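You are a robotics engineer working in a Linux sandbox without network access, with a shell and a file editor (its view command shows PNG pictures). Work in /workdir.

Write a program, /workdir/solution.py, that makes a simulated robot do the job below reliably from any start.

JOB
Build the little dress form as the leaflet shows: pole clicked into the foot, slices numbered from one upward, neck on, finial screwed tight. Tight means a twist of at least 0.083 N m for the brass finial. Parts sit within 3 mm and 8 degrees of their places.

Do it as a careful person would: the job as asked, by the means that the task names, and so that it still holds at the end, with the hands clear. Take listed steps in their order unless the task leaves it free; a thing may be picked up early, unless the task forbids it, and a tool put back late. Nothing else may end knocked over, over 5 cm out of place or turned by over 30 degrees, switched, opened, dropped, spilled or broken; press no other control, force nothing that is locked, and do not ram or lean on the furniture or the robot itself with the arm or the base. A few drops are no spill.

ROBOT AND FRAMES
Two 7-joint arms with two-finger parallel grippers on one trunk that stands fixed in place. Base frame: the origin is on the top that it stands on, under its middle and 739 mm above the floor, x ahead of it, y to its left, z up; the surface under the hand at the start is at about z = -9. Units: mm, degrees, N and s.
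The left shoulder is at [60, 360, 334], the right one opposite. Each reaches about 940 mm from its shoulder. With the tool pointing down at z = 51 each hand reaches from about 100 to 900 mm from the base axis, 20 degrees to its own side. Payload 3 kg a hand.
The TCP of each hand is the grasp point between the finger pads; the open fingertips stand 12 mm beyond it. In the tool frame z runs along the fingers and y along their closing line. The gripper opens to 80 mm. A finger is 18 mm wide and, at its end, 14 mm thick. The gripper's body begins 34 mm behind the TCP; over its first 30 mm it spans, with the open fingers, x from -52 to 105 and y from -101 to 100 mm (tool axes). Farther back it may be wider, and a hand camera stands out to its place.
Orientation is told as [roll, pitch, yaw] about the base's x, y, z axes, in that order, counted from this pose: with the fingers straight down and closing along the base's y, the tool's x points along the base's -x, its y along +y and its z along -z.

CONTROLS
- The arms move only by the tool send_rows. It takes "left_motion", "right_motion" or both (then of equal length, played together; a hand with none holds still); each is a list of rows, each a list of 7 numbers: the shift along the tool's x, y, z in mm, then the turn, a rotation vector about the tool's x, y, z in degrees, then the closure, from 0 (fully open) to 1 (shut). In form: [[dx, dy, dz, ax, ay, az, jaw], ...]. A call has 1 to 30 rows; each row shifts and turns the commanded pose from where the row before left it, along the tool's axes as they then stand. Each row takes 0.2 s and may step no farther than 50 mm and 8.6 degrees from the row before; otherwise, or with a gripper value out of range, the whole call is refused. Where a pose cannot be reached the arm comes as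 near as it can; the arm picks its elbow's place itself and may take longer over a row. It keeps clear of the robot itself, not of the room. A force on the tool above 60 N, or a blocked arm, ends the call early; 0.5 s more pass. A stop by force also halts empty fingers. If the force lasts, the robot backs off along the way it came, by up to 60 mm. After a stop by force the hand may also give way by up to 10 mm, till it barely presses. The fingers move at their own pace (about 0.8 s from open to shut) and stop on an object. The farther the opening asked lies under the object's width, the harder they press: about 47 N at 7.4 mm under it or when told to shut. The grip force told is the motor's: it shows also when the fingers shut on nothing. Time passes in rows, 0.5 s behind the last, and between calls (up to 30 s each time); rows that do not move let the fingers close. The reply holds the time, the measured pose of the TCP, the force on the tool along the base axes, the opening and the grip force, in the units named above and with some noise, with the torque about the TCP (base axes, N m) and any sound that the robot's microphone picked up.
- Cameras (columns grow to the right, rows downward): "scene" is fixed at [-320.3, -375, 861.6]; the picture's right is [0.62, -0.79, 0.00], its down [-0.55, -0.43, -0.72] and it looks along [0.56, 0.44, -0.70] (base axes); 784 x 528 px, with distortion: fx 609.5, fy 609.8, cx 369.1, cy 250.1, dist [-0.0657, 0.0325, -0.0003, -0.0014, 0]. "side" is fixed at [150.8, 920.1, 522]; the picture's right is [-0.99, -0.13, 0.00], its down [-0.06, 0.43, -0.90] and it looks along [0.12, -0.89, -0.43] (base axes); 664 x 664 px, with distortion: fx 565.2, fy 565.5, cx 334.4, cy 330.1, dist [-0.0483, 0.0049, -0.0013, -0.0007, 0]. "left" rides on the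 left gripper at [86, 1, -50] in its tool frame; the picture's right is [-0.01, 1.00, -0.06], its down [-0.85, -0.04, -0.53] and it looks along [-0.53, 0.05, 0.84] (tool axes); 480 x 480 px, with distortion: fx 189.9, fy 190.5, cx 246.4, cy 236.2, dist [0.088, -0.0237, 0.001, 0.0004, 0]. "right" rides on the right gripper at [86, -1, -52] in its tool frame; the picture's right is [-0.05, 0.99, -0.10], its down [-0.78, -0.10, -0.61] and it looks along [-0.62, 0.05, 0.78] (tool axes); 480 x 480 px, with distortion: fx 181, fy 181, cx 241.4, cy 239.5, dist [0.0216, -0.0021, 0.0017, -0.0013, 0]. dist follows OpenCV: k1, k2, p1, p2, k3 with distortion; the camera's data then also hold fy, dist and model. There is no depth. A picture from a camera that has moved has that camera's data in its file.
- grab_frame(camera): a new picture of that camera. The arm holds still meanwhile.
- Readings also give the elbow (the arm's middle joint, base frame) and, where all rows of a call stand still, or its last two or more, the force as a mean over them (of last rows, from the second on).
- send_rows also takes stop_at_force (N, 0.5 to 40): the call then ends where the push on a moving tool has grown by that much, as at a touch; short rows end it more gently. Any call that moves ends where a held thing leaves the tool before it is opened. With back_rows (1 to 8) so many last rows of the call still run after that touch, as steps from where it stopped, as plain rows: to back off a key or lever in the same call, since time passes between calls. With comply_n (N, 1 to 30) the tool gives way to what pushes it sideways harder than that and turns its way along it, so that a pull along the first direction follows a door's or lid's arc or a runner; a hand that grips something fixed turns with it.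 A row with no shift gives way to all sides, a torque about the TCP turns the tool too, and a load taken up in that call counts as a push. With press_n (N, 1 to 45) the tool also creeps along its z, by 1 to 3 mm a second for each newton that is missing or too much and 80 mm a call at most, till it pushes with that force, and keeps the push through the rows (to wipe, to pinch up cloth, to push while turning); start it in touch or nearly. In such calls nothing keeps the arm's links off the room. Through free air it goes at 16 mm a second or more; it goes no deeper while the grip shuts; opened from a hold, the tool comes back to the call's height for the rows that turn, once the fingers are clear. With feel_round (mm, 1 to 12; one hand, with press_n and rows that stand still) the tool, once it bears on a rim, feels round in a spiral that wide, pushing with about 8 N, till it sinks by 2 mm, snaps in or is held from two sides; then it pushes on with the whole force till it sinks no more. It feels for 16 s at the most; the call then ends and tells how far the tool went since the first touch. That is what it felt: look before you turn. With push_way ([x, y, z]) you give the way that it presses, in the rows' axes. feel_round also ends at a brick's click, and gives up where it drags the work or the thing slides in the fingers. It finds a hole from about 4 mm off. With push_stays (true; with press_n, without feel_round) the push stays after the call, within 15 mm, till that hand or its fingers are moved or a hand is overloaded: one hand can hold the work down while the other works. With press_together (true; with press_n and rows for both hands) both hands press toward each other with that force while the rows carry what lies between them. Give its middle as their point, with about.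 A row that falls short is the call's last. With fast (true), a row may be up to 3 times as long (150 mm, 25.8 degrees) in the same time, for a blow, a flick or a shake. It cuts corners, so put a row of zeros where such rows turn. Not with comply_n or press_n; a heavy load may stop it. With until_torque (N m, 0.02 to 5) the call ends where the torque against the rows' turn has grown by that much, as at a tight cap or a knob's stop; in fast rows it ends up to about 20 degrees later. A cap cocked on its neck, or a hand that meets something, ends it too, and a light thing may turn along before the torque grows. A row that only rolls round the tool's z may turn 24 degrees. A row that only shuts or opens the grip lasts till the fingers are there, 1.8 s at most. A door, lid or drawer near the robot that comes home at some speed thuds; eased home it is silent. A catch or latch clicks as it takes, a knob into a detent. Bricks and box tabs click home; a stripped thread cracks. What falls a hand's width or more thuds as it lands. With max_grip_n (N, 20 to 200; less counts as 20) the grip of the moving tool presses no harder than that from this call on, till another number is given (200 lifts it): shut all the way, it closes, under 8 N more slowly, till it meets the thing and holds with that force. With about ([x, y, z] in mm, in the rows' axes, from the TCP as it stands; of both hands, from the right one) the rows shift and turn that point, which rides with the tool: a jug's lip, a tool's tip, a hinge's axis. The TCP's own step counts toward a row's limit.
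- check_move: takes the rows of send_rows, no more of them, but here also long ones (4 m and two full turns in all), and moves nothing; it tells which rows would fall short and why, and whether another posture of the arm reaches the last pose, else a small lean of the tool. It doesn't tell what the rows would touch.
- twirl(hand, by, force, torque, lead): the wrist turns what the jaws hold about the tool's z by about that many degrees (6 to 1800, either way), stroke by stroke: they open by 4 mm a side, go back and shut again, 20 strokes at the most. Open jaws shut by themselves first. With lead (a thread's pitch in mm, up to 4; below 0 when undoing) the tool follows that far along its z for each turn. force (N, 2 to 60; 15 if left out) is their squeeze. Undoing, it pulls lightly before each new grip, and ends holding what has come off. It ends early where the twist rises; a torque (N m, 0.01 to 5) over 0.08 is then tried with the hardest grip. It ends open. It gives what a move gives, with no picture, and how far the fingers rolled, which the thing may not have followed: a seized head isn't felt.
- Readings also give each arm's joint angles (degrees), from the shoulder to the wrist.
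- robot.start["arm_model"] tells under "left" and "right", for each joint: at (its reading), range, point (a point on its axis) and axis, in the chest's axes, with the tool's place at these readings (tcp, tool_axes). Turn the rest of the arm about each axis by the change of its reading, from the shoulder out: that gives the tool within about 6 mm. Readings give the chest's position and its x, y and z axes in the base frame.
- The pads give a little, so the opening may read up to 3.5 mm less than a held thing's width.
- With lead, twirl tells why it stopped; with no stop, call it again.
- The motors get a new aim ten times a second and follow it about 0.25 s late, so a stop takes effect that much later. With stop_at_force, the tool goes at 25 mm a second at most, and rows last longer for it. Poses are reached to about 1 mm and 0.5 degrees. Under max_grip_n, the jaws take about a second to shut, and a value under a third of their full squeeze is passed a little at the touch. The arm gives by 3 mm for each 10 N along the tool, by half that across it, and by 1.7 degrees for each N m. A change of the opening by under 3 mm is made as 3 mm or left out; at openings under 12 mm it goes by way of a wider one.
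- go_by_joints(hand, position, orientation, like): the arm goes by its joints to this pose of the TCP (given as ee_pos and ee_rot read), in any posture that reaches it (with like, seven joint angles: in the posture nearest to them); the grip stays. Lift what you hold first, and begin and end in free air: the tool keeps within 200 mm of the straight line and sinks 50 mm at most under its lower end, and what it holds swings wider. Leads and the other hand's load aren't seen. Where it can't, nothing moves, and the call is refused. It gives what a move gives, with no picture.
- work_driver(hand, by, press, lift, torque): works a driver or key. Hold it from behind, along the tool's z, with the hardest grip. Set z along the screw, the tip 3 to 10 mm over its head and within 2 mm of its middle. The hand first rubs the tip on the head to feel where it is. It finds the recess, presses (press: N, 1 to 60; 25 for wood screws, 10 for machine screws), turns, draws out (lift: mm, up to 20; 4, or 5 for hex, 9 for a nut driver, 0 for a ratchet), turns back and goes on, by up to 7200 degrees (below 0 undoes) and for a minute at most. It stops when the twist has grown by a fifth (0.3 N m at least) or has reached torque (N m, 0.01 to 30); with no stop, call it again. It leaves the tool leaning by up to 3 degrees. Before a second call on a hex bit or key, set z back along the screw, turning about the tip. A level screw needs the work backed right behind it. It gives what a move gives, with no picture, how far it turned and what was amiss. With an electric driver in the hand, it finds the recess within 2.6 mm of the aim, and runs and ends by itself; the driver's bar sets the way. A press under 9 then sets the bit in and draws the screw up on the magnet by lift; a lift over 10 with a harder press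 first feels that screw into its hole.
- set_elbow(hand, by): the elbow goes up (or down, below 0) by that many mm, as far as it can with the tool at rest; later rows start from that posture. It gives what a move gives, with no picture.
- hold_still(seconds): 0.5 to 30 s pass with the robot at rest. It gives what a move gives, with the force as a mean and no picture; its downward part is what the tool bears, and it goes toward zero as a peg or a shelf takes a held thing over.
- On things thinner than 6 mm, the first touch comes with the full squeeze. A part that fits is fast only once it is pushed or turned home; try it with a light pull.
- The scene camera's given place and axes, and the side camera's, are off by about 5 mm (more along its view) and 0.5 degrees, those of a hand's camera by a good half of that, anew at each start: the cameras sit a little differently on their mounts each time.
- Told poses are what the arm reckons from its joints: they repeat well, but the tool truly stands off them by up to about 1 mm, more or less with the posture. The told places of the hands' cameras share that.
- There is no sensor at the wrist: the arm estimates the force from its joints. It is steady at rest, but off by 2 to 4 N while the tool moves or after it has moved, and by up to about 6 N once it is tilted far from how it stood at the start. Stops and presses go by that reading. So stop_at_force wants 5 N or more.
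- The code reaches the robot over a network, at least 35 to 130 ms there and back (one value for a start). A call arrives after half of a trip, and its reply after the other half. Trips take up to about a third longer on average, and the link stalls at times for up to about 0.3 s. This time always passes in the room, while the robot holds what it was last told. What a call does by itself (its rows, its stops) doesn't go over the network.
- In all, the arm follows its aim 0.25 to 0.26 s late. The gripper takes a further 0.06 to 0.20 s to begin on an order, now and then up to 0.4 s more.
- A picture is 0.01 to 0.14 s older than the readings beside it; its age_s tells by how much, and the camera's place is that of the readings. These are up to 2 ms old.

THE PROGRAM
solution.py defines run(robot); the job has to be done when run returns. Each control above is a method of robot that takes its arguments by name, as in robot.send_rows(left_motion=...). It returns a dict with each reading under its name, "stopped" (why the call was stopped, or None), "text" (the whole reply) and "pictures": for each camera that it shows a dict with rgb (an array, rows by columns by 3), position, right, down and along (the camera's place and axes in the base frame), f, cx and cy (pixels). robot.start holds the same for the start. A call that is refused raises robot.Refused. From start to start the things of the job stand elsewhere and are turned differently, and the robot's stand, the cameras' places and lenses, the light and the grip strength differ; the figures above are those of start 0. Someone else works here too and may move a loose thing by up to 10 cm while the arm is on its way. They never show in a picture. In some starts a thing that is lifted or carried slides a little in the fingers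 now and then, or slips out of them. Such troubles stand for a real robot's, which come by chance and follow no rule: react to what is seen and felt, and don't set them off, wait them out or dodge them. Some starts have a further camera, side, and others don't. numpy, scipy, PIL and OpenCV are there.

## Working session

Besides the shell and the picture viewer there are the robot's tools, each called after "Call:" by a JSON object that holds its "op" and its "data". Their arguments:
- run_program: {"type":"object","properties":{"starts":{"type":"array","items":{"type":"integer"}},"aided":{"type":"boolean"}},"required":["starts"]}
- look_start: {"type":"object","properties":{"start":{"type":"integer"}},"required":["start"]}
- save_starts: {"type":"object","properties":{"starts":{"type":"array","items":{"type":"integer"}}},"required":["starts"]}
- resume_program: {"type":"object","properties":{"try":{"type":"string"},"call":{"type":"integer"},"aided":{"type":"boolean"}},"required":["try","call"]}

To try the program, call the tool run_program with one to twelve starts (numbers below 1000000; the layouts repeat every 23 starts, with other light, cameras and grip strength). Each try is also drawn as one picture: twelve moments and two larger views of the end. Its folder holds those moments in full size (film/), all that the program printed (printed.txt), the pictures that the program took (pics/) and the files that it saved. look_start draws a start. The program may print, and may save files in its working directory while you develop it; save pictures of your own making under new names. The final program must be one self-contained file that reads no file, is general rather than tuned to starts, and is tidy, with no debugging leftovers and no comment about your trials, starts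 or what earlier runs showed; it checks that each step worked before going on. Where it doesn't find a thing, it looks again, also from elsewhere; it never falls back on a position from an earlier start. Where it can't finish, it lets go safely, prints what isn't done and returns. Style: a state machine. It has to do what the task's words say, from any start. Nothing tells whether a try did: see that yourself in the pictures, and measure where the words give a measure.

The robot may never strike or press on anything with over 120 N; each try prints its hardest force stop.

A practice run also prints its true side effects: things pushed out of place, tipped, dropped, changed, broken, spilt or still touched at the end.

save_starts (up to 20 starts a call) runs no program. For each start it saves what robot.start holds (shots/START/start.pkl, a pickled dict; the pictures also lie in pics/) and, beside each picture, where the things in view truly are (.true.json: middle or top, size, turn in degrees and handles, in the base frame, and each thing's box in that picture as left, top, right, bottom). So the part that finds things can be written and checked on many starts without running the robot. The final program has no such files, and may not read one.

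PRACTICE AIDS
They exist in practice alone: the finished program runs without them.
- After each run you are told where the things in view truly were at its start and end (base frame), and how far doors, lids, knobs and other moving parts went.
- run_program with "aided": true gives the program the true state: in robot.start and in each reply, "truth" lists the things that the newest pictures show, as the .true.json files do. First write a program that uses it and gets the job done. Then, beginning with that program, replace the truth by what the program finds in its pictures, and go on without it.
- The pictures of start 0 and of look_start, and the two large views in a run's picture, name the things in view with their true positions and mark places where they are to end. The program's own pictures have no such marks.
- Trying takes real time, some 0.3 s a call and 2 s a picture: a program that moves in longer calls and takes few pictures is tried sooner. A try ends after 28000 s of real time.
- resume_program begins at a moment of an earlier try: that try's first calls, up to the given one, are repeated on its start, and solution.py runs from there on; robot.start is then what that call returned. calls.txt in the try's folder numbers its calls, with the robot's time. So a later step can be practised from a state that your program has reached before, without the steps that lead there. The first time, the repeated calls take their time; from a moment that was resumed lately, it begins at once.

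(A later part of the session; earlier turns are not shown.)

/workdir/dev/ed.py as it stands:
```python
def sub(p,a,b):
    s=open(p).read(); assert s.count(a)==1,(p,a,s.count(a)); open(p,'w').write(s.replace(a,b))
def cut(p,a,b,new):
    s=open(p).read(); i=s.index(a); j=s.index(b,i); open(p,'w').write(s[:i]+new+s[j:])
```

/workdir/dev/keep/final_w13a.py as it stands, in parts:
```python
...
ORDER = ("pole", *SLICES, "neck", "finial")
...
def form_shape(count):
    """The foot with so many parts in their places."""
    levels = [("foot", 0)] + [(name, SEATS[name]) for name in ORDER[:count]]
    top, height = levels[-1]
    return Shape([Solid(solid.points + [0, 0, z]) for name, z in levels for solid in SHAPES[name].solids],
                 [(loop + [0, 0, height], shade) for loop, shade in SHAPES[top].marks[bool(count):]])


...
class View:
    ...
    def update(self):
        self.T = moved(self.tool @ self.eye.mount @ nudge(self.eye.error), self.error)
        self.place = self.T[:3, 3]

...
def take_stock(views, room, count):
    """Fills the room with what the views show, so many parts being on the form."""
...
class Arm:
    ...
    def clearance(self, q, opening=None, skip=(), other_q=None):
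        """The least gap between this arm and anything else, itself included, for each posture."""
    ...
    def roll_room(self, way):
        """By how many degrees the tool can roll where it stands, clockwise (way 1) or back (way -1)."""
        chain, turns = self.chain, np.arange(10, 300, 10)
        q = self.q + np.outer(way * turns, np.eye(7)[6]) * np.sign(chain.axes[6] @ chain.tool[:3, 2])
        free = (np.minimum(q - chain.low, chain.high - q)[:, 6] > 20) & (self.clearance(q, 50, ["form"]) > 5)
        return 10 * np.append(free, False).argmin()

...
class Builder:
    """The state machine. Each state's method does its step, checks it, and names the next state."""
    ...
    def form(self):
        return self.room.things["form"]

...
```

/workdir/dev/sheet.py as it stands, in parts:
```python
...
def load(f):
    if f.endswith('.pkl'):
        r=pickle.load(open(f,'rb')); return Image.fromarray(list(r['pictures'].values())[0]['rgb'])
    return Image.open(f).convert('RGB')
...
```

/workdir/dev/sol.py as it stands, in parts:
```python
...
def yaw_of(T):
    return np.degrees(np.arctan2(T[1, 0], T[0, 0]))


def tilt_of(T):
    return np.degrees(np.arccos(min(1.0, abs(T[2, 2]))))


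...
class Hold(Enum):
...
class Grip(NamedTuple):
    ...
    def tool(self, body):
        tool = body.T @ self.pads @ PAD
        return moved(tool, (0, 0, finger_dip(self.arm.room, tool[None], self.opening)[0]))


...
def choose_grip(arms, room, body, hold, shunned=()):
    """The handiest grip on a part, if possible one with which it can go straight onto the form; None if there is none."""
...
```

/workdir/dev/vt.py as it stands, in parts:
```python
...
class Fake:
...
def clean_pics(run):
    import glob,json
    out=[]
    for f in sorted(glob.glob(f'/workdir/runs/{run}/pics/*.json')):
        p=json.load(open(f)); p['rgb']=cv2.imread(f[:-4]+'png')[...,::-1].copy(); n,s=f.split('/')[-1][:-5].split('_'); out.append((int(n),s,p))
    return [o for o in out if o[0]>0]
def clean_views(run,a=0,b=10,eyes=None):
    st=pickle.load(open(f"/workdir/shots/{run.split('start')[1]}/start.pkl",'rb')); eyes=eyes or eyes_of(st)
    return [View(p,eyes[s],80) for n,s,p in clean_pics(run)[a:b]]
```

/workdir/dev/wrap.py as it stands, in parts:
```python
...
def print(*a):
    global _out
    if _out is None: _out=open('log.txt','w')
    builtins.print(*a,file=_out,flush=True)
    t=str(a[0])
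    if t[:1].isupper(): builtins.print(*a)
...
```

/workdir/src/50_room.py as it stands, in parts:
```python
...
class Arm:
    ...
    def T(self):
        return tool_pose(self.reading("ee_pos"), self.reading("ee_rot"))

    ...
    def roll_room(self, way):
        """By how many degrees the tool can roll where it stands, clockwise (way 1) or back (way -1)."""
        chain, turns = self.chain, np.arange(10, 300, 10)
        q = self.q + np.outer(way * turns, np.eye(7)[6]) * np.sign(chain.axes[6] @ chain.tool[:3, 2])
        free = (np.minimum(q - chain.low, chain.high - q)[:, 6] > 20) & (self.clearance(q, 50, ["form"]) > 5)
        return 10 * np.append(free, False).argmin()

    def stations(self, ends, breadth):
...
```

```bash
cd /workdir && cat src/55_grips.py src/40_kinematics.py
```

```text
# ---------------------------------------------------------------- choosing grips

class Hold(Enum):
    SIDES = auto()  # across the part
    SNUG = auto()   # across it, with the fingers barely open because there is little room beside it
    LOW = auto()    # across a slice's bottom edge, which needs room under it
    WALL = auto()   # with one fingertip's corner in a slice's hole and the other on its end


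def taper(name):
    """By how much a slice narrows toward its top, at each side."""
    return SEAMS[name - 1][1] - SEAMS[name][1] if name in SLICES else 0


def cross_grips(name, low):
    if name in SLICES:
        height, skews, shifts = (2.7, span(10, 10), span(21, 3)) if low else (7.5, span(30, 10), span(12, 12))
        ways = [((shift, 0, height), side + skew, abs(skew) / 2 + abs(shift) / 3)
                for side, skew, shift in product((0, 180), skews, shifts)]
    elif name == "pole":
        ways = [((0, 0, 136 - lower), turn, turn % 180 / 15 + lower / 9)
                for turn in range(0, 360, 90) for lower in range(0, 97, 12)]
    else:
        ways = [((0, 0, 7.5), turn, 0) for turn in range(0, 360, 15)]
    for (point, turn, cost), pitch in product(ways, span(162, 9)):
        pads = tool_pose(point, (0, 0, turn)) @ pose(angles=(0, pitch, 0))
        cost += np.interp(pitch, [-162, -135, -60, 0, 60, 153, 162], [140, 90, 24, 0, 10, 70, 100])
        yield pads, 2 * np.abs((SHAPES[name].outline - point) @ pads[:3, 1]).max(), cost


def wall_grips(name):
    narrowing = SEAMS[name][0] < SEAMS[name - 1][0]
    for flip, end, side, pitch in product((0, 180), (0, 180), (90, -90), np.outer((1, -1), np.arange(18, 46, 4.5)).flat):
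        roll = 12 if narrowing != bool(flip) else 7
        width = (SHAPES[name].outline[:, 0].max() - HOLE[0]) / np.cos(np.radians(roll))
        rim = pose(SLICE_HEIGHT / 2 * UP, (flip, 0, end)) @ pose((HOLE[0], 0, SLICE_HEIGHT / 2), (0, roll, 0))
        corner = tool_pose((width / 2, 0, -2.5), (0, 0, side)) @ pose((-3.2 / np.tan(np.radians(2 * pitch)), 0, 0), (0, pitch, 0))
        yield rim @ corner @ pose((9 * np.sign(pitch), 0, -6)), width, abs(pitch - 27) / 9


@cache
def grips(name, hold):
    """Ways to hold a part: the pads' poses in its frame, its widths between them, and how awkward each way is."""
    ways = wall_grips(name) if hold is Hold.WALL else cross_grips(name, hold is Hold.LOW)
    return [np.array(column) for column in zip(*ways)]


def finger_dip(room, tools, opening, rim=3.0):
    """How far the fingers at each tool pose would come below a hair's breadth over the floor."""
    fingers = np.vstack([finger_balls(opening), finger_balls(opening - 14)])
    middles = apply_each(tools, fingers[:, :3])
    return (room.floor(middles, rim) + 1.3 + fingers[:, 3] - middles[..., 2]).max(1).clip(min=0)


def reaches_under(body, tools):
    """Whether at each tool pose both fingertips come lower than a slice's underside, near its middle."""
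    tips = body.local(apply_each(tools, corners(span(9, 3), [-body.breadth / 2, body.breadth / 2], [12])))
    return ((tips[..., 2] < -2) & (np.abs(tips[..., 0]) < 13)).reshape(len(tools), -1, 2).any(1).all(1)


def way_down(tool):
    """The tool's poses from free air down to a grip."""
    lifted = moved(tool, (0, 0, 32))
    return [lifted @ pose((0, 0, -30)), lifted, tool]


class Grip(NamedTuple):
    arm: Arm
    hold: Hold
    pads: np.ndarray  # in the part's frame
    opening: float
    q: np.ndarray  # the posture in free air over the part
    direct: bool   # whether the part can go straight onto the form with it

    def tool(self, body):
        tool = body.T @ self.pads @ PAD
        return moved(tool, (0, 0, finger_dip(self.arm.room, tool[None], self.opening)[0]))


def mount_ways(arm, form, held):
    """For each way round that a held part fits the form: the tool's poses to look from, at the entry, and at depth."""
    entry = SOCKET if held.name == "pole" else TIP
    depth = 3 if held.name == "finial" else min(26 + held.T[2, 3] - tilt_of(held.T) / 4,
                                                 (entry - SEATS[held.name] - 1) * form.scale)
    aside = held.shape.outline[:, 0].max() + 24
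    ways = []
    for turn in range(0, 360, 30 if held.name == "finial" else 180):
        tool = form.T @ pose((0, 0, entry * form.scale), (0, 0, turn)) @ inv(held.T)
        back = tool[:3, :3] @ arm.eye.mount[:3, 3] * [-1, -1, 0]
        ways.append([moved(tool, aside * back / norm(back) + [0, 0, 14]), tool, moved(tool, (0, 0, -depth))])
    return ways


def strain(gaps, costs):
    """What it costs to take ways with these clearances."""
    return np.where(gaps > 3, costs + np.maximum(8 - gaps, 0) / 2, np.inf)


def mount_costs(arm, form, loads, opening):
    """How awkward it is to put a part on the form, for each way that the hand may hold it."""
    fitting = [can_mount(held) for held in loads]
    if not any(fitting):
        return np.inf
    ways = np.array([mount_ways(arm, form, held) for held in loads])
    _, gaps, costs = arm.postures(ways.reshape(-1, 3, 4, 4), opening=opening, other_q=arm.other.park_q)
    return np.where(fitting, strain(gaps, costs).reshape(len(loads), -1).min(1), np.inf)


def by_wall(held):
    return held.name in SLICES and abs(held.T[1, 0]) > 0.85


def can_mount(held):
    """A slice's hole must be free, and the finial has to be turned, so it must lie along the tool."""
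    return not by_wall(held) and held.T[2, 2] < -np.cos(np.radians(4 if held.name == "finial" else 75))


def choose_grip(arms, room, body, hold, shunned=()):
    """The handiest grip on a part, if possible one with which it can go straight onto the form; None if there is none."""
    pads, widths, costs = grips(body.name, hold)
    skip = [body.name] if hold is Hold.WALL else []
    pads = pads.copy()
    pads[:, :3, 3] *= body.scale
    widths = widths * body.scale
    openings = widths.round(1) + 5 if hold in (Hold.WALL, Hold.SNUG) else np.minimum(np.ceil(widths / 4 + 3) * 4, 80)
    tools = body.T @ pads @ PAD
    slants = np.degrees(np.arccos(-tools[:, 2, 2].clip(-1, 1)))
    costs = costs + slants / 12 + sum(8 * (np.abs(pads - grip.pads)[:, :3, :3].max((1, 2)) < 0.3) for grip in shunned)
    if hold is Hold.WALL:
        costs += 3 * (room.floor(tools[:, :3, 3]) < body.T[2, 3] - 3)  # an end that overhangs may tip away
    usable = (slants < 50) & (np.abs(tools[:, 2, 1]) < 0.4) & (widths < 74)
    batches = []
    for opening in np.unique(openings[usable]):
        which = np.flatnonzero(usable & (openings == opening))
        dips = finger_dip(room, tools[which], opening, rim=5.5 if hold is Hold.LOW else 3)
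        tools[which, 2, 3] += dips
        costs[which] += dips ** 2 / 3
        deep = reaches_under(body, tools[which]) if hold is Hold.LOW else dips < (1 if skip else 6.5)
        for arm in arms:
            clear = which[deep & (arm.hand_gaps(tools[which], opening, skip) > 3)]
            clear = clear[np.argsort(costs[clear])]
            batches += [(costs[clear[k]] + arm.reluctance(body), arm, opening, clear[k:k + 16]) for k in range(0, len(clear), 16)]
    best, least = None, np.inf
    for bound, arm, opening, which in sorted(batches, key=lambda batch: batch[0]):
        if bound > least - 2:
            break
        q, gaps, swivels = arm.postures([way_down(tool) for tool in tools[which]], opening=opening, skip=skip,
                                        other_q=arm.other.park_q)
        totals = arm.reluctance(body) + costs[which] + strain(gaps, swivels)
        fair = totals < least
        if fair.any():
            loads = [body.at(inv(tool) @ body.T) for tool in tools[which[fair]]]
            onward = np.full(len(which), np.inf)
            onward[fair] = mount_costs(arm, room.things["form"], loads, opening)
            totals += np.minimum(onward, 20)
            k = totals.argmin()
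            if totals[k] < least:
                best, least = Grip(arm, hold, pads[which[k]], opening, q[k, 0], np.isfinite(onward[k])), totals[k]
    return best


def cheapest(arm, ways, costs, opening, skip=(), other_q=None):
    """Of ways that are each worth a cost, the best that an arm can take: its cost, its number and its first posture."""
    order, best = np.argsort(costs), (np.inf, None, None)
    order = order[arm.hand_gaps(np.array(ways)[order, -1], opening, skip) > 3]
    for which in np.split(order, range(24, len(order), 24)):
        if not len(which) or costs[which[0]] > best[0] - 2:
            break
        q, gaps, swivels = arm.postures([ways[k] for k in which], opening=opening, skip=skip, other_q=other_q)
        totals = np.take(costs, which) + strain(gaps, swivels)
        if totals.min() < best[0]:
            best = totals.min(), which[totals.argmin()], q[totals.argmin(), 0]
    return best


def way_out(room, body):
    """The shift that takes a part farthest into the open, without running it into anything or making it roll."""
    shifts = disc(50, 0, 24)
    space = room.gaps(body.middle + shifts[:, None] + 140 * UP, np.zeros(1))
    squeeze = [room.gaps(body.outline + share * shifts[:, None], np.zeros(1), [body.name]) for share in (0.3, 0.65, 1)]
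    inward = shifts @ (room.board[:3, 3] - body.middle) / 1000
    return shifts[np.argmax(space + inward + 7 * np.minimum(squeeze, 1).sum(0) + (shifts @ body.T[:3, 2]) ** 2 / 20)]


def choose_drag(arms, room, body):
    """How shut fingertips on a part's top can draw it into the open: the arm, its first posture, and the tool's poses."""
    shift, ways, costs = way_out(room, body), [], []
    for ahead in (0, 0.15, 0.3):
        plumb = body.middle + ahead * shift + np.outer(span(50, 0.5), UP)
        for top, pitch, yaw in product(plumb[body.gap(plumb) < -4][-1:] + 4 * UP, span(48, 16), range(0, 360, 20)):
            tool = tool_pose(top, (0, pitch, yaw)) @ pose((9 * np.sign(pitch), 0, -12))
            ways.append([*way_down(tool), moved(tool, shift)])
            costs.append(abs(pitch) / 16 + 5 * ahead)
    choices = [(*cheapest(arm, ways, costs, 0, [body.name], arm.other.park_q), arm) for arm in arms]
    _, k, q, arm = min(choices, key=lambda choice: choice[0])
    if k is None or body.middle[2] > room.board[2, 3] + 45:
        raise Trouble(f"no hand can get at {title(body.name)}")
    return arm, q, ways[k]


def resting_places(arm, room, ledge):
    """Poses from which the hand's load could go straight onto the form, each with a cost. On a ledge, half a slice overhangs."""
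    if arm.held.name == "pole":
        return [(room.things["holder"].T @ pose(4 * UP, (0, 0, turn)), 0) for turn in (0, 180)]
    if ledge:
        depth, length = BOARD[:2] * room.scale - 5
        places = [pose(spot) for spot in corners([depth, -depth], span(length - 30, 30), [0])]
        places += [pose(spot, (0, 0, 90)) for spot in corners(span(depth - 25, 20), [length, -length], [0])]
    else:
        places = [pose(spot) for spot in corners(span(80, 40), span(270, 45), [0])]
    places = room.board @ places
    spots = places[:, :3, 3]
    space = np.min([body.gap(spots + 8 * UP) for body in room.things.values()], 0)
    cramp = np.maximum(130 - room.gaps(spots[:, None] + 140 * UP, np.zeros(1)), 0)
    cramp += 3 * np.maximum(75 - space, 0) + norm(spots - arm.T[:3, 3], axis=1) / 5 + 1000 * (space < 48)
    handy = (k for k in np.argsort(cramp)
             if (grip := choose_grip((arm, arm.other), room, arm.held.at(places[k]), Hold.LOW if ledge else Hold.SIDES))
             and grip.direct)
    return [(places[k] @ pose(angles=(0, 0, turn)), cramp[k] / 10)
            for k in islice(handy, 8) for turn in range(0, 360, 180 if ledge else 45)]


def choose_rest(arm, room, ledge):
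    """Where the hand can lay its load down as upright as may be: the tool's pose, and a posture over it.

    A part that is held the wrong way up is let go on its edge, leaning so that it topples onto its underside.
    Failing that, it is laid down as it hangs under the hand.
    """
    held, opening = arm.held, arm.release
    slant = np.degrees(np.arccos(-held.T[2, 2].clip(-1, 1)))
    leans = [lean for lean in (0, 15, 28, 38, 48, 60, 70) if lean <= slant] + [slant] * int(slant > 70)
    tools, costs = [], []
    for (place, cost), lean in product(resting_places(arm, room, ledge), leans[:1] if held.name == "pole" else leans):
        axis = np.cross(UP, (place @ inv(held.T))[:3, 2])
        body = held.at(place.copy())
        body.T[:3, :3] = Rotation.from_rotvec(lean * axis / max(norm(axis), 1e-9), degrees=True).as_matrix() @ place[:3, :3]
        tool = moved(body.T, (place[2, 3] - body.outline[:, 2].min()) * UP) @ inv(held.T)
        for drop in (0, 8, 16, 26, 38, 52, 70) if tilt_of(tool) > 40 else (0,):
            tools.append(moved(tool, drop * UP))
            costs.append(cost + lean / 2 + 50 * (lean > 70) + drop / 2 + turn_between(arm.T, tool) / 60)
    tools = [moved(tool, dip * UP) for tool, dip in zip(tools, finger_dip(room, np.array(tools), opening))]
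    _, k, q = cheapest(arm, [way_down(tool) for tool in tools], costs, opening)
    if k is None and ledge:
        return choose_rest(arm, room, False)
    if k is None:
        raise Trouble(f"no place to lay {title(held.name)} down")
    return tools[k], q


def title(name):
    return f"slice {name}" if name in SLICES else f"the {name}"


# ---------------------------------------------------------------- arm model

DOWN = np.diag([-1.0, 1.0, -1.0, 1.0])


def tool_pose(position, angles=(0, 0, 0)):
    return pose(position, angles) @ DOWN


def balls(*groups):
    """Rows of x, y, z and radius from pairs of points and their radius."""
    return np.vstack([np.c_[np.atleast_2d(points), np.full(len(np.atleast_2d(points)), radius)]
                      for points, radius in groups])


def finger_balls(opening):
    half = opening / 2
    one = balls((corners([-7, 0, 7], [half + 2, half + 12], [10, 3, -4]), 2),
                (corners([-5, 5], [half + 10], [-12]), 7), (corners([0], [half + 15], [-25]), 12))
    return np.vstack([one, one * [1, -1, 1, 1]])


def palm_balls(camera):
    return balls((corners([-10, 10], np.linspace(-79, 79, 9), [-56, -82]), 22),
                 (corners([-9, 9], [-91, -70, 70, 91], [-44]), 10),
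                 (corners([-36], [0], [-51, -75]), 17), (corners([0], [0], [-115, -140]), 47),
                 (corners([0], [-55, 55], [-125]), 35),
                 (row_of([36, 0, -76], camera, 4), 10), (camera + [5, 0, -6], 19))


HAND_ROUGH = balls((corners([0], [-60, 0, 60], [-70, -120]), 52), (corners([0], [-35, 35], [-15]), 32), ([80, 0, -60], 32))
ROBOT_GAP = 10.0


class Chain:
    """The joints and links of one arm. Joint angles are in degrees, one posture to a row."""

    def __init__(self, model, chest):
        self.rest = np.array(model["at"], float)
        self.low, self.high = np.array(model["range"], float).T
        self.points = apply(chest, np.array(model["point"], float))
        axes = np.array(model["axis"], float) @ chest[:3, :3].T
        self.axes = axes / norm(axes, axis=1)[:, None]
        tool = pose(model["tcp"])
        tool[:3, :3] = Rotation.from_matrix(np.transpose(model["tool_axes"])).as_matrix()
        self.tool = chest @ tool
        self.shoulder = self.points[0]
        self.sense = np.sign(self.axes[0, 2])
        self.skin = self.link_balls()

    def link_balls(self):
        """Balls that cover each link at the rest posture, from the shoulder to the wrist."""
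        shoulder, _, upper, elbow, wrist, _, _ = self.points
        up, across, along, hinge, ahead, inward, _ = self.axes * self.sense
        neck = self.tool[:3, 3] - 207 * self.tool[:3, 2]
        return [
            balls((row_of(shoulder - 190 * up, shoulder - 90 * up, 3), 60),
                  (row_of(shoulder - 72 * across, shoulder + 72 * across, 5), 57)),
            balls((row_of(shoulder + 70 * along, upper - 110 * along, 4), 60)),
            balls((upper - 65 * along, 58), (row_of(elbow - 55 * hinge, elbow + 55 * hinge, 3), 57)),
            balls((row_of(wrist - 330 * ahead, wrist - 280 * ahead, 2), 58)),
            balls((row_of(wrist - 230 * ahead, wrist - 185 * ahead + 15 * inward, 2), 56),
                  (row_of(wrist - 140 * ahead + 50 * inward, wrist - 45 * ahead + 85 * inward, 4), 42),
                  (row_of(wrist + 35 * inward, wrist + 75 * inward, 2), 56)),
            balls((row_of(wrist, neck, 3), 53), (neck - 35 * self.tool[:3, 2], 50))]

    def links(self, q):
        """How each link has moved from the rest posture."""
        T, out = np.eye(4), []
        for point, axis, turn in zip(self.points, self.axes, np.radians(q - self.rest).T):
            step = np.tile(np.eye(4), (len(q), 1, 1))
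            step[:, :3, :3] = Rotation.from_rotvec(turn[:, None] * axis).as_matrix()
            step[:, :3, 3] = point - step[:, :3, :3] @ point
            T = T @ step
            out.append(T)
        return np.stack(out, 1)

    def forward(self, q):
        return self.links(q)[:, 6] @ self.tool

    def cover(self, q, hand):
        """The balls of the links and the hand for each posture: their middles, radii and link numbers."""
        links = self.links(q)
        links[:, 6] = links[:, 6] @ self.tool
        groups = [*self.skin, hand]
        middles = [apply_each(links[:, k], group[:, :3]) for k, group in enumerate(groups)]
        numbers = np.concatenate([np.full(len(group), k) for k, group in enumerate(groups)])
        return np.concatenate(middles, 1), np.vstack(groups)[:, 3], numbers

    def follow(self, q, goals, free=slice(None), rounds=6):
        """The postures that the free joints reach from given ones with the least motion, as they do in rows.

        Also tells how many degrees each keeps from the joints' limits; that is below zero where the tool misses its goal.
        """
        q, goals = np.array(q, float), np.asarray(goals)
        for _ in range(rounds):
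            links = self.links(q)
            tool = links[:, 6] @ self.tool
            turn = Rotation.from_matrix(goals[:, :3, :3] @ tool[:, :3, :3].transpose(0, 2, 1)).as_rotvec()
            miss = np.c_[goals[:, :3, 3] - tool[:, :3, 3], 300 * turn]
            axes = np.einsum("nkij,kj->nki", links[:, :, :3, :3], self.axes)
            points = np.einsum("nkij,kj->nki", links[:, :, :3, :3], self.points) + links[:, :, :3, 3]
            J = np.concatenate([np.cross(axes, tool[:, None, :3, 3] - points), 300 * axes], 2)[:, free]
            step = np.degrees(np.linalg.solve(J @ J.transpose(0, 2, 1) + 30 * np.eye(J.shape[1]), J @ miss[..., None]))[..., 0]
            q[:, free] += step / np.maximum(1, np.abs(step).max(1) / 25)[:, None]
        spare = np.minimum(q - self.low, self.high - q).min(1)
        return q, np.where(norm(miss, axis=1) < 0.5, spare, -90)

    def solve(self, goals, swivel=0.0):
        """Elbow-up postures for tool poses, and how many degrees each keeps from the joints' limits."""
        goals = np.asarray(goals)
        out = goals[:, :2, 3] - self.shoulder[:2]
        bearing = np.degrees(np.arctan2(out[:, 1], out[:, 0]))
        yaw = np.degrees(np.arctan2(-goals[:, 0, 1], goals[:, 1, 1]))
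        q = np.tile([0.0, 10, 0, 130, 0, 45, 0], (len(goals), 1))
        q[:, 0], q[:, 2], q[:, 6] = self.sense * bearing - swivel, swivel, self.sense * wrap(bearing - yaw)
        free = [0, 1, 3, 4, 5, 6]
        q, _ = self.follow(q, goals, free, 11)
        middle = (self.low[6] + self.high[6]) / 2
        q[:, 6] = middle + wrap(q[:, 6] - middle)
        return self.follow(q, goals, free, 1)
```

```bash
cd /workdir && cat > solution.py <<'E'
import pickle
def run(robot):
    s = dict(robot.start)
    print({k: v for k, v in s.items() if k not in ("pictures", "arm_model", "text")})
    pickle.dump({k: v for k, v in s.items() if k != "pictures"}, open("at.pkl", "wb"))
E
sed -n 295,339p runs/075_start1140/calls.txt | tr '\n' ';'; ls runs/075_start1140/pics | tail -40 | tr '\n' ' '
```

```text
295 459.1 s send_rows;296 460.2 s send_rows;297 462.0 s send_rows;298 463.2 s send_rows;299 464.1 s send_rows;300 464.9 s send_rows;301 465.8 s send_rows;302 467.2 s send_rows;303 468.7 s send_rows;304 469.5 s send_rows;305 470.6 s send_rows;306 472.4 s send_rows;307 473.6 s send_rows;308 474.4 s send_rows;309 475.3 s send_rows;310 476.1 s send_rows;311 477.6 s send_rows;312 479.0 s send_rows;313 479.8 s send_rows;314 480.9 s send_rows;315 482.8 s send_rows;316 484.0 s send_rows;317 484.8 s send_rows;318 485.6 s send_rows;319 486.4 s send_rows;320 487.9 s send_rows;321 489.3 s send_rows;322 490.1 s send_rows;323 491.2 s send_rows;324 493.0 s send_rows;325 494.2 s send_rows;326 495.1 s send_rows;327 495.9 s send_rows;328 496.7 s send_rows;329 498.1 s send_rows;330 499.5 s send_rows;331 500.4 s send_rows;332 501.4 s send_rows;333 503.2 s send_rows;334 504.5 s send_rows;335 505.3 s send_rows;336 506.1 s send_rows;337 507.0 s send_rows;338 508.4 s send_rows;339 509.8 s send_rows;263_left.json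 263_left.png 270_left.json 270_left.png 275_right.json 275_right.png 284_right.json 284_right.png 286_right.json 286_right.png 292_right.json 292_right.png 297_left.json 297_left.png 305_left.json 305_left.png 307_left.json 307_left.png 547_left.json 547_left.png 549_left.json 549_left.png 551_left.json 551_left.png 553_left.json 553_left.png 555_left.json 555_left.png 559_right.json 559_right.png 562_right.json 562_right.png 564_right.json 564_right.png 566_right.json 566_right.png 568_right.json 568_right.png 696_left.json 696_left.png 
```

Call:
{"op": "save_starts", "data": {"starts": [1139,1140,1133,1136]}}

```text
shots/1139: start.pkl, pics/000_scene.true.json, pics/000_right.true.json, pics/000_left.true.json, pics/000_side.true.json
shots/1140: start.pkl, pics/000_scene.true.json, pics/000_right.true.json, pics/000_left.true.json, pics/000_side.true.json
shots/1133: start.pkl, pics/000_scene.true.json, pics/000_right.true.json, pics/000_left.true.json, pics/000_side.true.json
shots/1136: start.pkl, pics/000_scene.true.json, pics/000_right.true.json, pics/000_left.true.json, pics/000_side.true.json
```

Call:
{"op": "resume_program", "data": {"try": "075_start1140", "call": 345}}

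```text
start 1140: the program ran to its end; ended at 511 s after 0 calls; force stops 0; side effects: form finial is still touched; picture: runs/077_start1140/film.png
truly, at the start (base frame, mm): iron foot middle [289.0, 6.0, 32.0], turned -179.0 degrees; number one slice middle [376.0, -186.0, 11.0], turned -156.0 degrees; number two slice middle [370.0, 328.0, 11.0], turned 165.0 degrees; number three slice middle [162.0, -4.0, 11.0], turned 179.0 degrees; number four slice middle [447.0, 188.0, 11.0], turned -167.0 degrees; number five slice middle [226.0, 352.0, 11.0], turned 132.0 degrees; number six slice middle [165.0, -146.0, 11.0], turned -124.0 degrees; number seven slice middle [320.0, 178.0, 11.0], turned 100.0 degrees; number eight slice middle [400.0, -312.0, 11.0], turned 73.0 degrees; wooden neck middle [300.0, 277.0, 12.0], turned 12.0 degrees; flat pole middle [393.0, -96.0, 96.0], turned 81.0 degrees; brass finial middle [463.0, 338.0, 18.0], turned -42.0 degrees; leaflet middle [592.0, 19.0, 130.0], turned -98.0 degrees; orange t-shirt middle [365.0, 547.0, 28.0], its own corners (two of the hem, then the upper outer ends) [[373.0, 511.0, 4.0], [380.0, 538.0, -2.0], [457.0, 591.0, -2.0], [260.0, 535.0, -2.0]], the middle of its top edge [353.0, 593.0, -1.0], 21% lying open; blue work board middle [316.0, 27.0, 13.0], turned -99.0 degrees
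truly, at the end (base frame, mm): iron foot middle [289.0, 6.0, 32.0], turned -179.0 degrees; number one slice middle [290.0, 6.0, 69.0], turned -179.0 degrees; number two slice middle [290.0, 6.0, 85.0], turned 179.0 degrees; number three slice middle [290.0, 6.0, 101.0], turned -180.0 degrees; number four slice middle [289.0, 6.0, 117.0], turned -179.0 degrees; number five slice middle [290.0, 6.0, 132.0], turned -179.0 degrees; number six slice middle [290.0, 6.0, 148.0], turned -179.0 degrees; number seven slice middle [289.0, 6.0, 164.0], turned 2.0 degrees; number eight slice middle [290.0, 6.0, 180.0], turned 2.0 degrees; wooden neck middle [289.0, 5.0, 197.0], turned 1.0 degrees; flat pole middle [290.0, 6.0, 128.0], turned -179.0 degrees; brass finial middle [290.0, 5.0, 230.0], turned -112.0 degrees; blue work board middle [316.0, 27.0, 13.0], turned -99.0 degrees; leaflet middle [592.0, 19.0, 130.0], turned -98.0 degrees
{'stopped': None, 'clock': 510.8, 'left_ee_pos': [289.7, 5.8, 224.7], 'left_ee_rot': [-0.3, 0.1, 111.0], 'left_wrist_force': [-1.1, 3.8, 6.5], 'left_wrist_torque': [-0.04, 0.18, -0.01], 'left_width': 27.6, 'left_finger_force': 24.4, 'left_joint angles': [55.5, -12.1, 1.6, 149.9, 0.1, 42.0, -192.0], 'left_elbow': [66.1, 346.8, 660.1], 'right_ee_pos': [480.0, -349.9, 450.0], 'right_ee_rot': [0.0, 0.1, 0.0], 'right_wrist_force': [0.5, -0.1, 0.8], 'right_wrist_torque': [-0.11, 0.08, -0.06], 'right_width': 43.7, 'right_finger_force': 0.1, 'right_joint angles': [2.3, -25.3, -0.8, 127.1, -0.3, 78.3, 1.7], 'right_elbow': [0.1, -364.0, 654.8], "left joints allow a turn about the tool's z of": [20.0, -350.0], 'chest position': [0.1, 0.1, 334.0], 'chest axes': [[1.0, 0.0, 0.0001], [0.0, 1.0, 0.0], [-0.0001, 0.0, 1.0]]}
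```

```bash
cd /workdir && cp dev/keep/final_w13a.py solution.py && ./py <<'E'
st=pickle.load(open('shots/1140/start.pkl','rb'))
b=Builder(Fake(st))
V=clean_views('075_start1140',0,10,{a.side:a.eye for a in b.arms})
take_stock(V,b.room,0)
at=pickle.load(open('runs/077_start1140/at.pkl','rb')); at.pop('arm_model',None); b.link.readings.update(at)
for k in list(b.room.things):
    if k in ORDER: del b.room.things[k]
print(b.room.things.keys())
b.count=10; b.form.shape=form_shape(10)
a=b.arms[0]; print(a.chain.low,a.chain.high,a.q)
print(a.roll_room(1),a.roll_room(-1))
f=b.room.things.pop('form')
for t in range(-20,360,10):
    q=(a.q+t*np.eye(7)[6])[None]
    print(t,q[0,6],a.clearance(q,50),why(a,q,50))
E
```

```text
dict_keys(['holder', 'leaflet', 'form', ('clutter', 0)])
[-164.  -99. -164.    6. -164.  -33. -209.] [164.  99. 164. 174. 164. 179. 119.] [  55.5  -12.1    1.6  149.9    0.1   42.  -192. ]
0 290
-20 -212.0 [40.83] [(41, 'stand', 2, [20.0, 317.0, 660.0]), (41, 'board', 5, [289.0, 6.0, 467.0])]
-10 -202.0 [40.83] [(41, 'stand', 2, [20.0, 317.0, 660.0]), (41, 'board', 5, [289.0, 6.0, 467.0])]
0 -192.0 [40.83] [(41, 'stand', 2, [20.0, 317.0, 660.0]), (41, 'board', 5, [289.0, 6.0, 467.0])]
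10 -182.0 [40.83] [(41, 'stand', 2, [20.0, 317.0, 660.0]), (41, 'board', 5, [289.0, 6.0, 467.0])]
20 -172.0 [40.83] [(41, 'stand', 6, [260.0, -20.0, 249.0]), (41, 'board', 5, [289.0, 6.0, 467.0])]
30 -162.0 [40.83] [(41, 'stand', 2, [20.0, 317.0, 660.0]), (41, 'board', 5, [289.0, 6.0, 467.0])]
40 -152.0 [40.37] [(40, 'leaflet', 6, [297.0, 33.0, 222.0]), (41, 'stand', 2, [20.0, 317.0, 660.0])]
50 -142.0 [40.24] [(40, 'stand', 6, [307.0, 58.0, 350.0]), (40, 'leaflet', 6, [296.0, 43.0, 215.0])]
60 -132.0 [40.05] [(40, 'leaflet', 6, [296.0, 43.0, 215.0]), (41, 'stand', 2, [20.0, 317.0, 660.0])]
70 -122.0 [40.09] [(40, 'leaflet', 6, [300.0, 6.0, 281.0]), (41, 'stand', 2, [20.0, 317.0, 660.0])]
80 -112.0 [40.19] [(40, 'leaflet', 6, [300.0, 8.0, 281.0]), (41, 'stand', 2, [20.0, 317.0, 660.0])]
90 -102.0 [40.04] [(40, 'stand', 6, [309.0, -45.0, 350.0]), (40, 'leaflet', 6, [303.0, -29.0, 229.0])]
100 -92.0 [40.35] [(40, 'leaflet', 6, [303.0, -29.0, 229.0]), (41, 'stand', 2, [20.0, 317.0, 660.0])]
110 -82.0 [40.83] [(41, 'stand', 2, [20.0, 317.0, 660.0]), (41, 'board', 5, [289.0, 6.0, 467.0])]
120 -72.0 [40.83] [(41, 'stand', 6, [259.0, 31.0, 249.0]), (41, 'board', 5, [289.0, 6.0, 467.0])]
130 -62.0 [40.83] [(41, 'stand', 2, [20.0, 317.0, 660.0]), (41, 'board', 5, [289.0, 6.0, 467.0])]
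140 -52.0 [40.83] [(41, 'stand', 2, [20.0, 317.0, 660.0]), (41, 'board', 5, [289.0, 6.0, 467.0])]
150 -42.0 [40.83] [(41, 'stand', 2, [20.0, 317.0, 660.0]), (41, 'board', 5, [289.0, 6.0, 467.0])]
160 -32.0 [40.83] [(41, 'stand', 2, [20.0, 317.0, 660.0]), (41, 'board', 5, [289.0, 6.0, 467.0])]
170 -22.0 [40.83] [(41, 'stand', 2, [20.0, 317.0, 660.0]), (41, 'board', 5, [289.0, 6.0, 467.0])]
180 -12.0 [40.3] [(40, 'stand', 6, [269.0, 55.0, 292.0]), (41, 'board', 5, [289.0, 6.0, 467.0])]
190 -2.0 [40.83] [(41, 'stand', 2, [20.0, 317.0, 660.0]), (41, 'board', 5, [289.0, 6.0, 467.0])]
200 8.0 [40.83] [(41, 'stand', 6, [260.0, -20.0, 249.0]), (41, 'board', 5, [289.0, 6.0, 467.0])]
210 18.0 [40.02] [(40, 'stand', 6, [282.0, 12.0, 280.0]), (41, 'board', 5, [289.0, 6.0, 467.0])]
220 28.0 [40.32] [(40, 'leaflet', 6, [297.0, 33.0, 222.0]), (41, 'stand', 2, [20.0, 317.0, 660.0])]
230 38.0 [40.29] [(40, 'stand', 6, [307.0, 58.0, 350.0]), (40, 'leaflet', 6, [296.0, 43.0, 215.0])]
240 48.0 [40.01] [(40, 'leaflet', 6, [296.0, 43.0, 215.0]), (41, 'stand', 2, [20.0, 317.0, 660.0])]
250 58.0 [40.06] [(40, 'leaflet', 6, [300.0, 6.0, 281.0]), (41, 'stand', 2, [20.0, 317.0, 660.0])]
260 68.0 [40.16] [(40, 'leaflet', 6, [300.0, 8.0, 281.0]), (41, 'stand', 2, [20.0, 317.0, 660.0])]
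270 78.0 [40.01] [(40, 'stand', 6, [309.0, -45.0, 350.0]), (40, 'leaflet', 6, [303.0, -29.0, 229.0])]
280 88.0 [40.33] [(40, 'leaflet', 6, [303.0, -29.0, 229.0]), (41, 'stand', 2, [20.0, 317.0, 660.0])]
290 98.0 [40.02] [(40, 'stand', 6, [282.0, -1.0, 280.0]), (41, 'board', 5, [289.0, 6.0, 467.0])]
300 108.0 [40.83] [(41, 'stand', 6, [259.0, 31.0, 249.0]), (41, 'board', 5, [289.0, 6.0, 467.0])]
310 118.0 [40.83] [(41, 'stand', 2, [20.0, 317.0, 660.0]), (41, 'board', 5, [289.0, 6.0, 467.0])]
320 128.0 [40.83] [(41, 'stand', 2, [20.0, 317.0, 660.0]), (41, 'board', 5, [289.0, 6.0, 467.0])]
330 138.0 [40.83] [(41, 'stand', 2, [20.0, 317.0, 660.0]), (41, 'board', 5, [289.0, 6.0, 467.0])]
340 148.0 [40.83] [(41, 'stand', 2, [20.0, 317.0, 660.0]), (41, 'board', 5, [289.0, 6.0, 467.0])]
350 158.0 [40.83] [(41, 'stand', 2, [20.0, 317.0, 660.0]), (41, 'board', 5, [289.0, 6.0, 467.0])]
```

```bash
cd /workdir && python3 - <<'E'
exec(open('dev/ed.py').read())
sub('src/50_room.py','''        chain, turns = self.chain, np.arange(10, 300, 10)
        q = self.q + np.outer(way * turns, np.eye(7)[6]) * np.sign(chain.axes[6] @ chain.tool[:3, 2])
        free = (np.minimum(q - chain.low, chain.high - q)[:, 6] > 20) & (self.clearance(q, 50, ["form"]) > 5)
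        return 10 * np.append(free, False).argmin()
''','''        chain = self.chain
        sense = way * np.sign(chain.axes[6] @ chain.tool[:3, 2])
        q = self.q + np.outer(sense * np.arange(0, 300, 10), np.eye(7)[6])
        spare, gaps = (chain.high - q if sense > 0 else q - chain.low)[:, 6], self.clearance(q, 50, ["form"])
        free = (spare > 20) & (gaps > min(5, gaps[0] - 1))
        return 10 * np.append(free[1:], False).argmin()
''')
E
./py <<'E'
st=pickle.load(open('shots/1140/start.pkl','rb'))
b=Builder(Fake(st)); a=b.arms[0]
at=pickle.load(open('runs/077_start1140/at.pkl','rb')); at.pop('arm_model',None); b.link.readings.update(at)
b.room.around=[]
for q7 in (-207,-200,-192,-170,0,100,110,117):
    b.link.readings['left_joint angles'][6]=q7; print(q7,a.roll_room(1),a.roll_room(-1))
st=pickle.load(open('shots/1139/start.pkl','rb'))
b=Builder(Fake(st))
print([(n,s) for n,s,p in clean_pics('075_start1139')][:26])
V=clean_views('075_start1139',0,10,{a.side:a.eye for a in b.arms})
take_stock(V,b.room,0)
for k,t in b.room.things.items(): print(k,t.T[:3,3],round(yaw_of(t.T)),round(tilt_of(t.T)))
for a in b.arms: b.link.readings[a.side+'_joint angles']=a.park_q
for h in (Hold.SIDES,Hold.SNUG):
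    g=choose_grip(b.arms,b.room,b.room.things['pole'],h); print(h,g and (g.arm.side,g.pads[:3,3],g.direct))
E
```

```text
-207 0 290
-200 0 290
-192 0 290
-170 10 260
0 180 90
100 280 0
110 290 0
117 290 0
[(8, 'left'), (11, 'left'), (13, 'left'), (16, 'left'), (18, 'left'), (23, 'right'), (26, 'right'), (28, 'right'), (31, 'right'), (33, 'right'), (37, 'left'), (42, 'left'), (45, 'left'), (47, 'left'), (50, 'left'), (52, 'left'), (57, 'right'), (60, 'right'), (62, 'right'), (65, 'right'), (67, 'right'), (71, 'right'), (80, 'right'), (82, 'right'), (90, 'right'), (95, 'right')]
holder [ 399.36 -183.44   -2.74] 84 0
leaflet [496.55 -63.6   -6.82] -8 0
form [303.56 -76.25  -2.72] 74 0
('clutter', 0) [ 0.    0.   -9.13] 0 0
1 [333.54  71.72  -2.7 ] 18 0
2 [229.65 215.92  -2.49] -45 0
3 [196.54 -84.19  -2.5 ] 46 0
4 [413.17 166.1   -2.81] 79 0
5 [440.11 -32.74  -2.74] 28 0
6 [ 261.28 -221.38   -2.9 ] -28 0
7 [ 203.46 -382.38   -3.02] 41 0
8 [ 409.96 -392.5    -2.45] -47 0
finial [194.55  58.83  -2.5 ] 74 0
neck [363.82 248.6   -2.94] 55 0
pole [ 659.14 -313.36   33.8 ] -102 76
Hold.SIDES None
Hold.SNUG None
```

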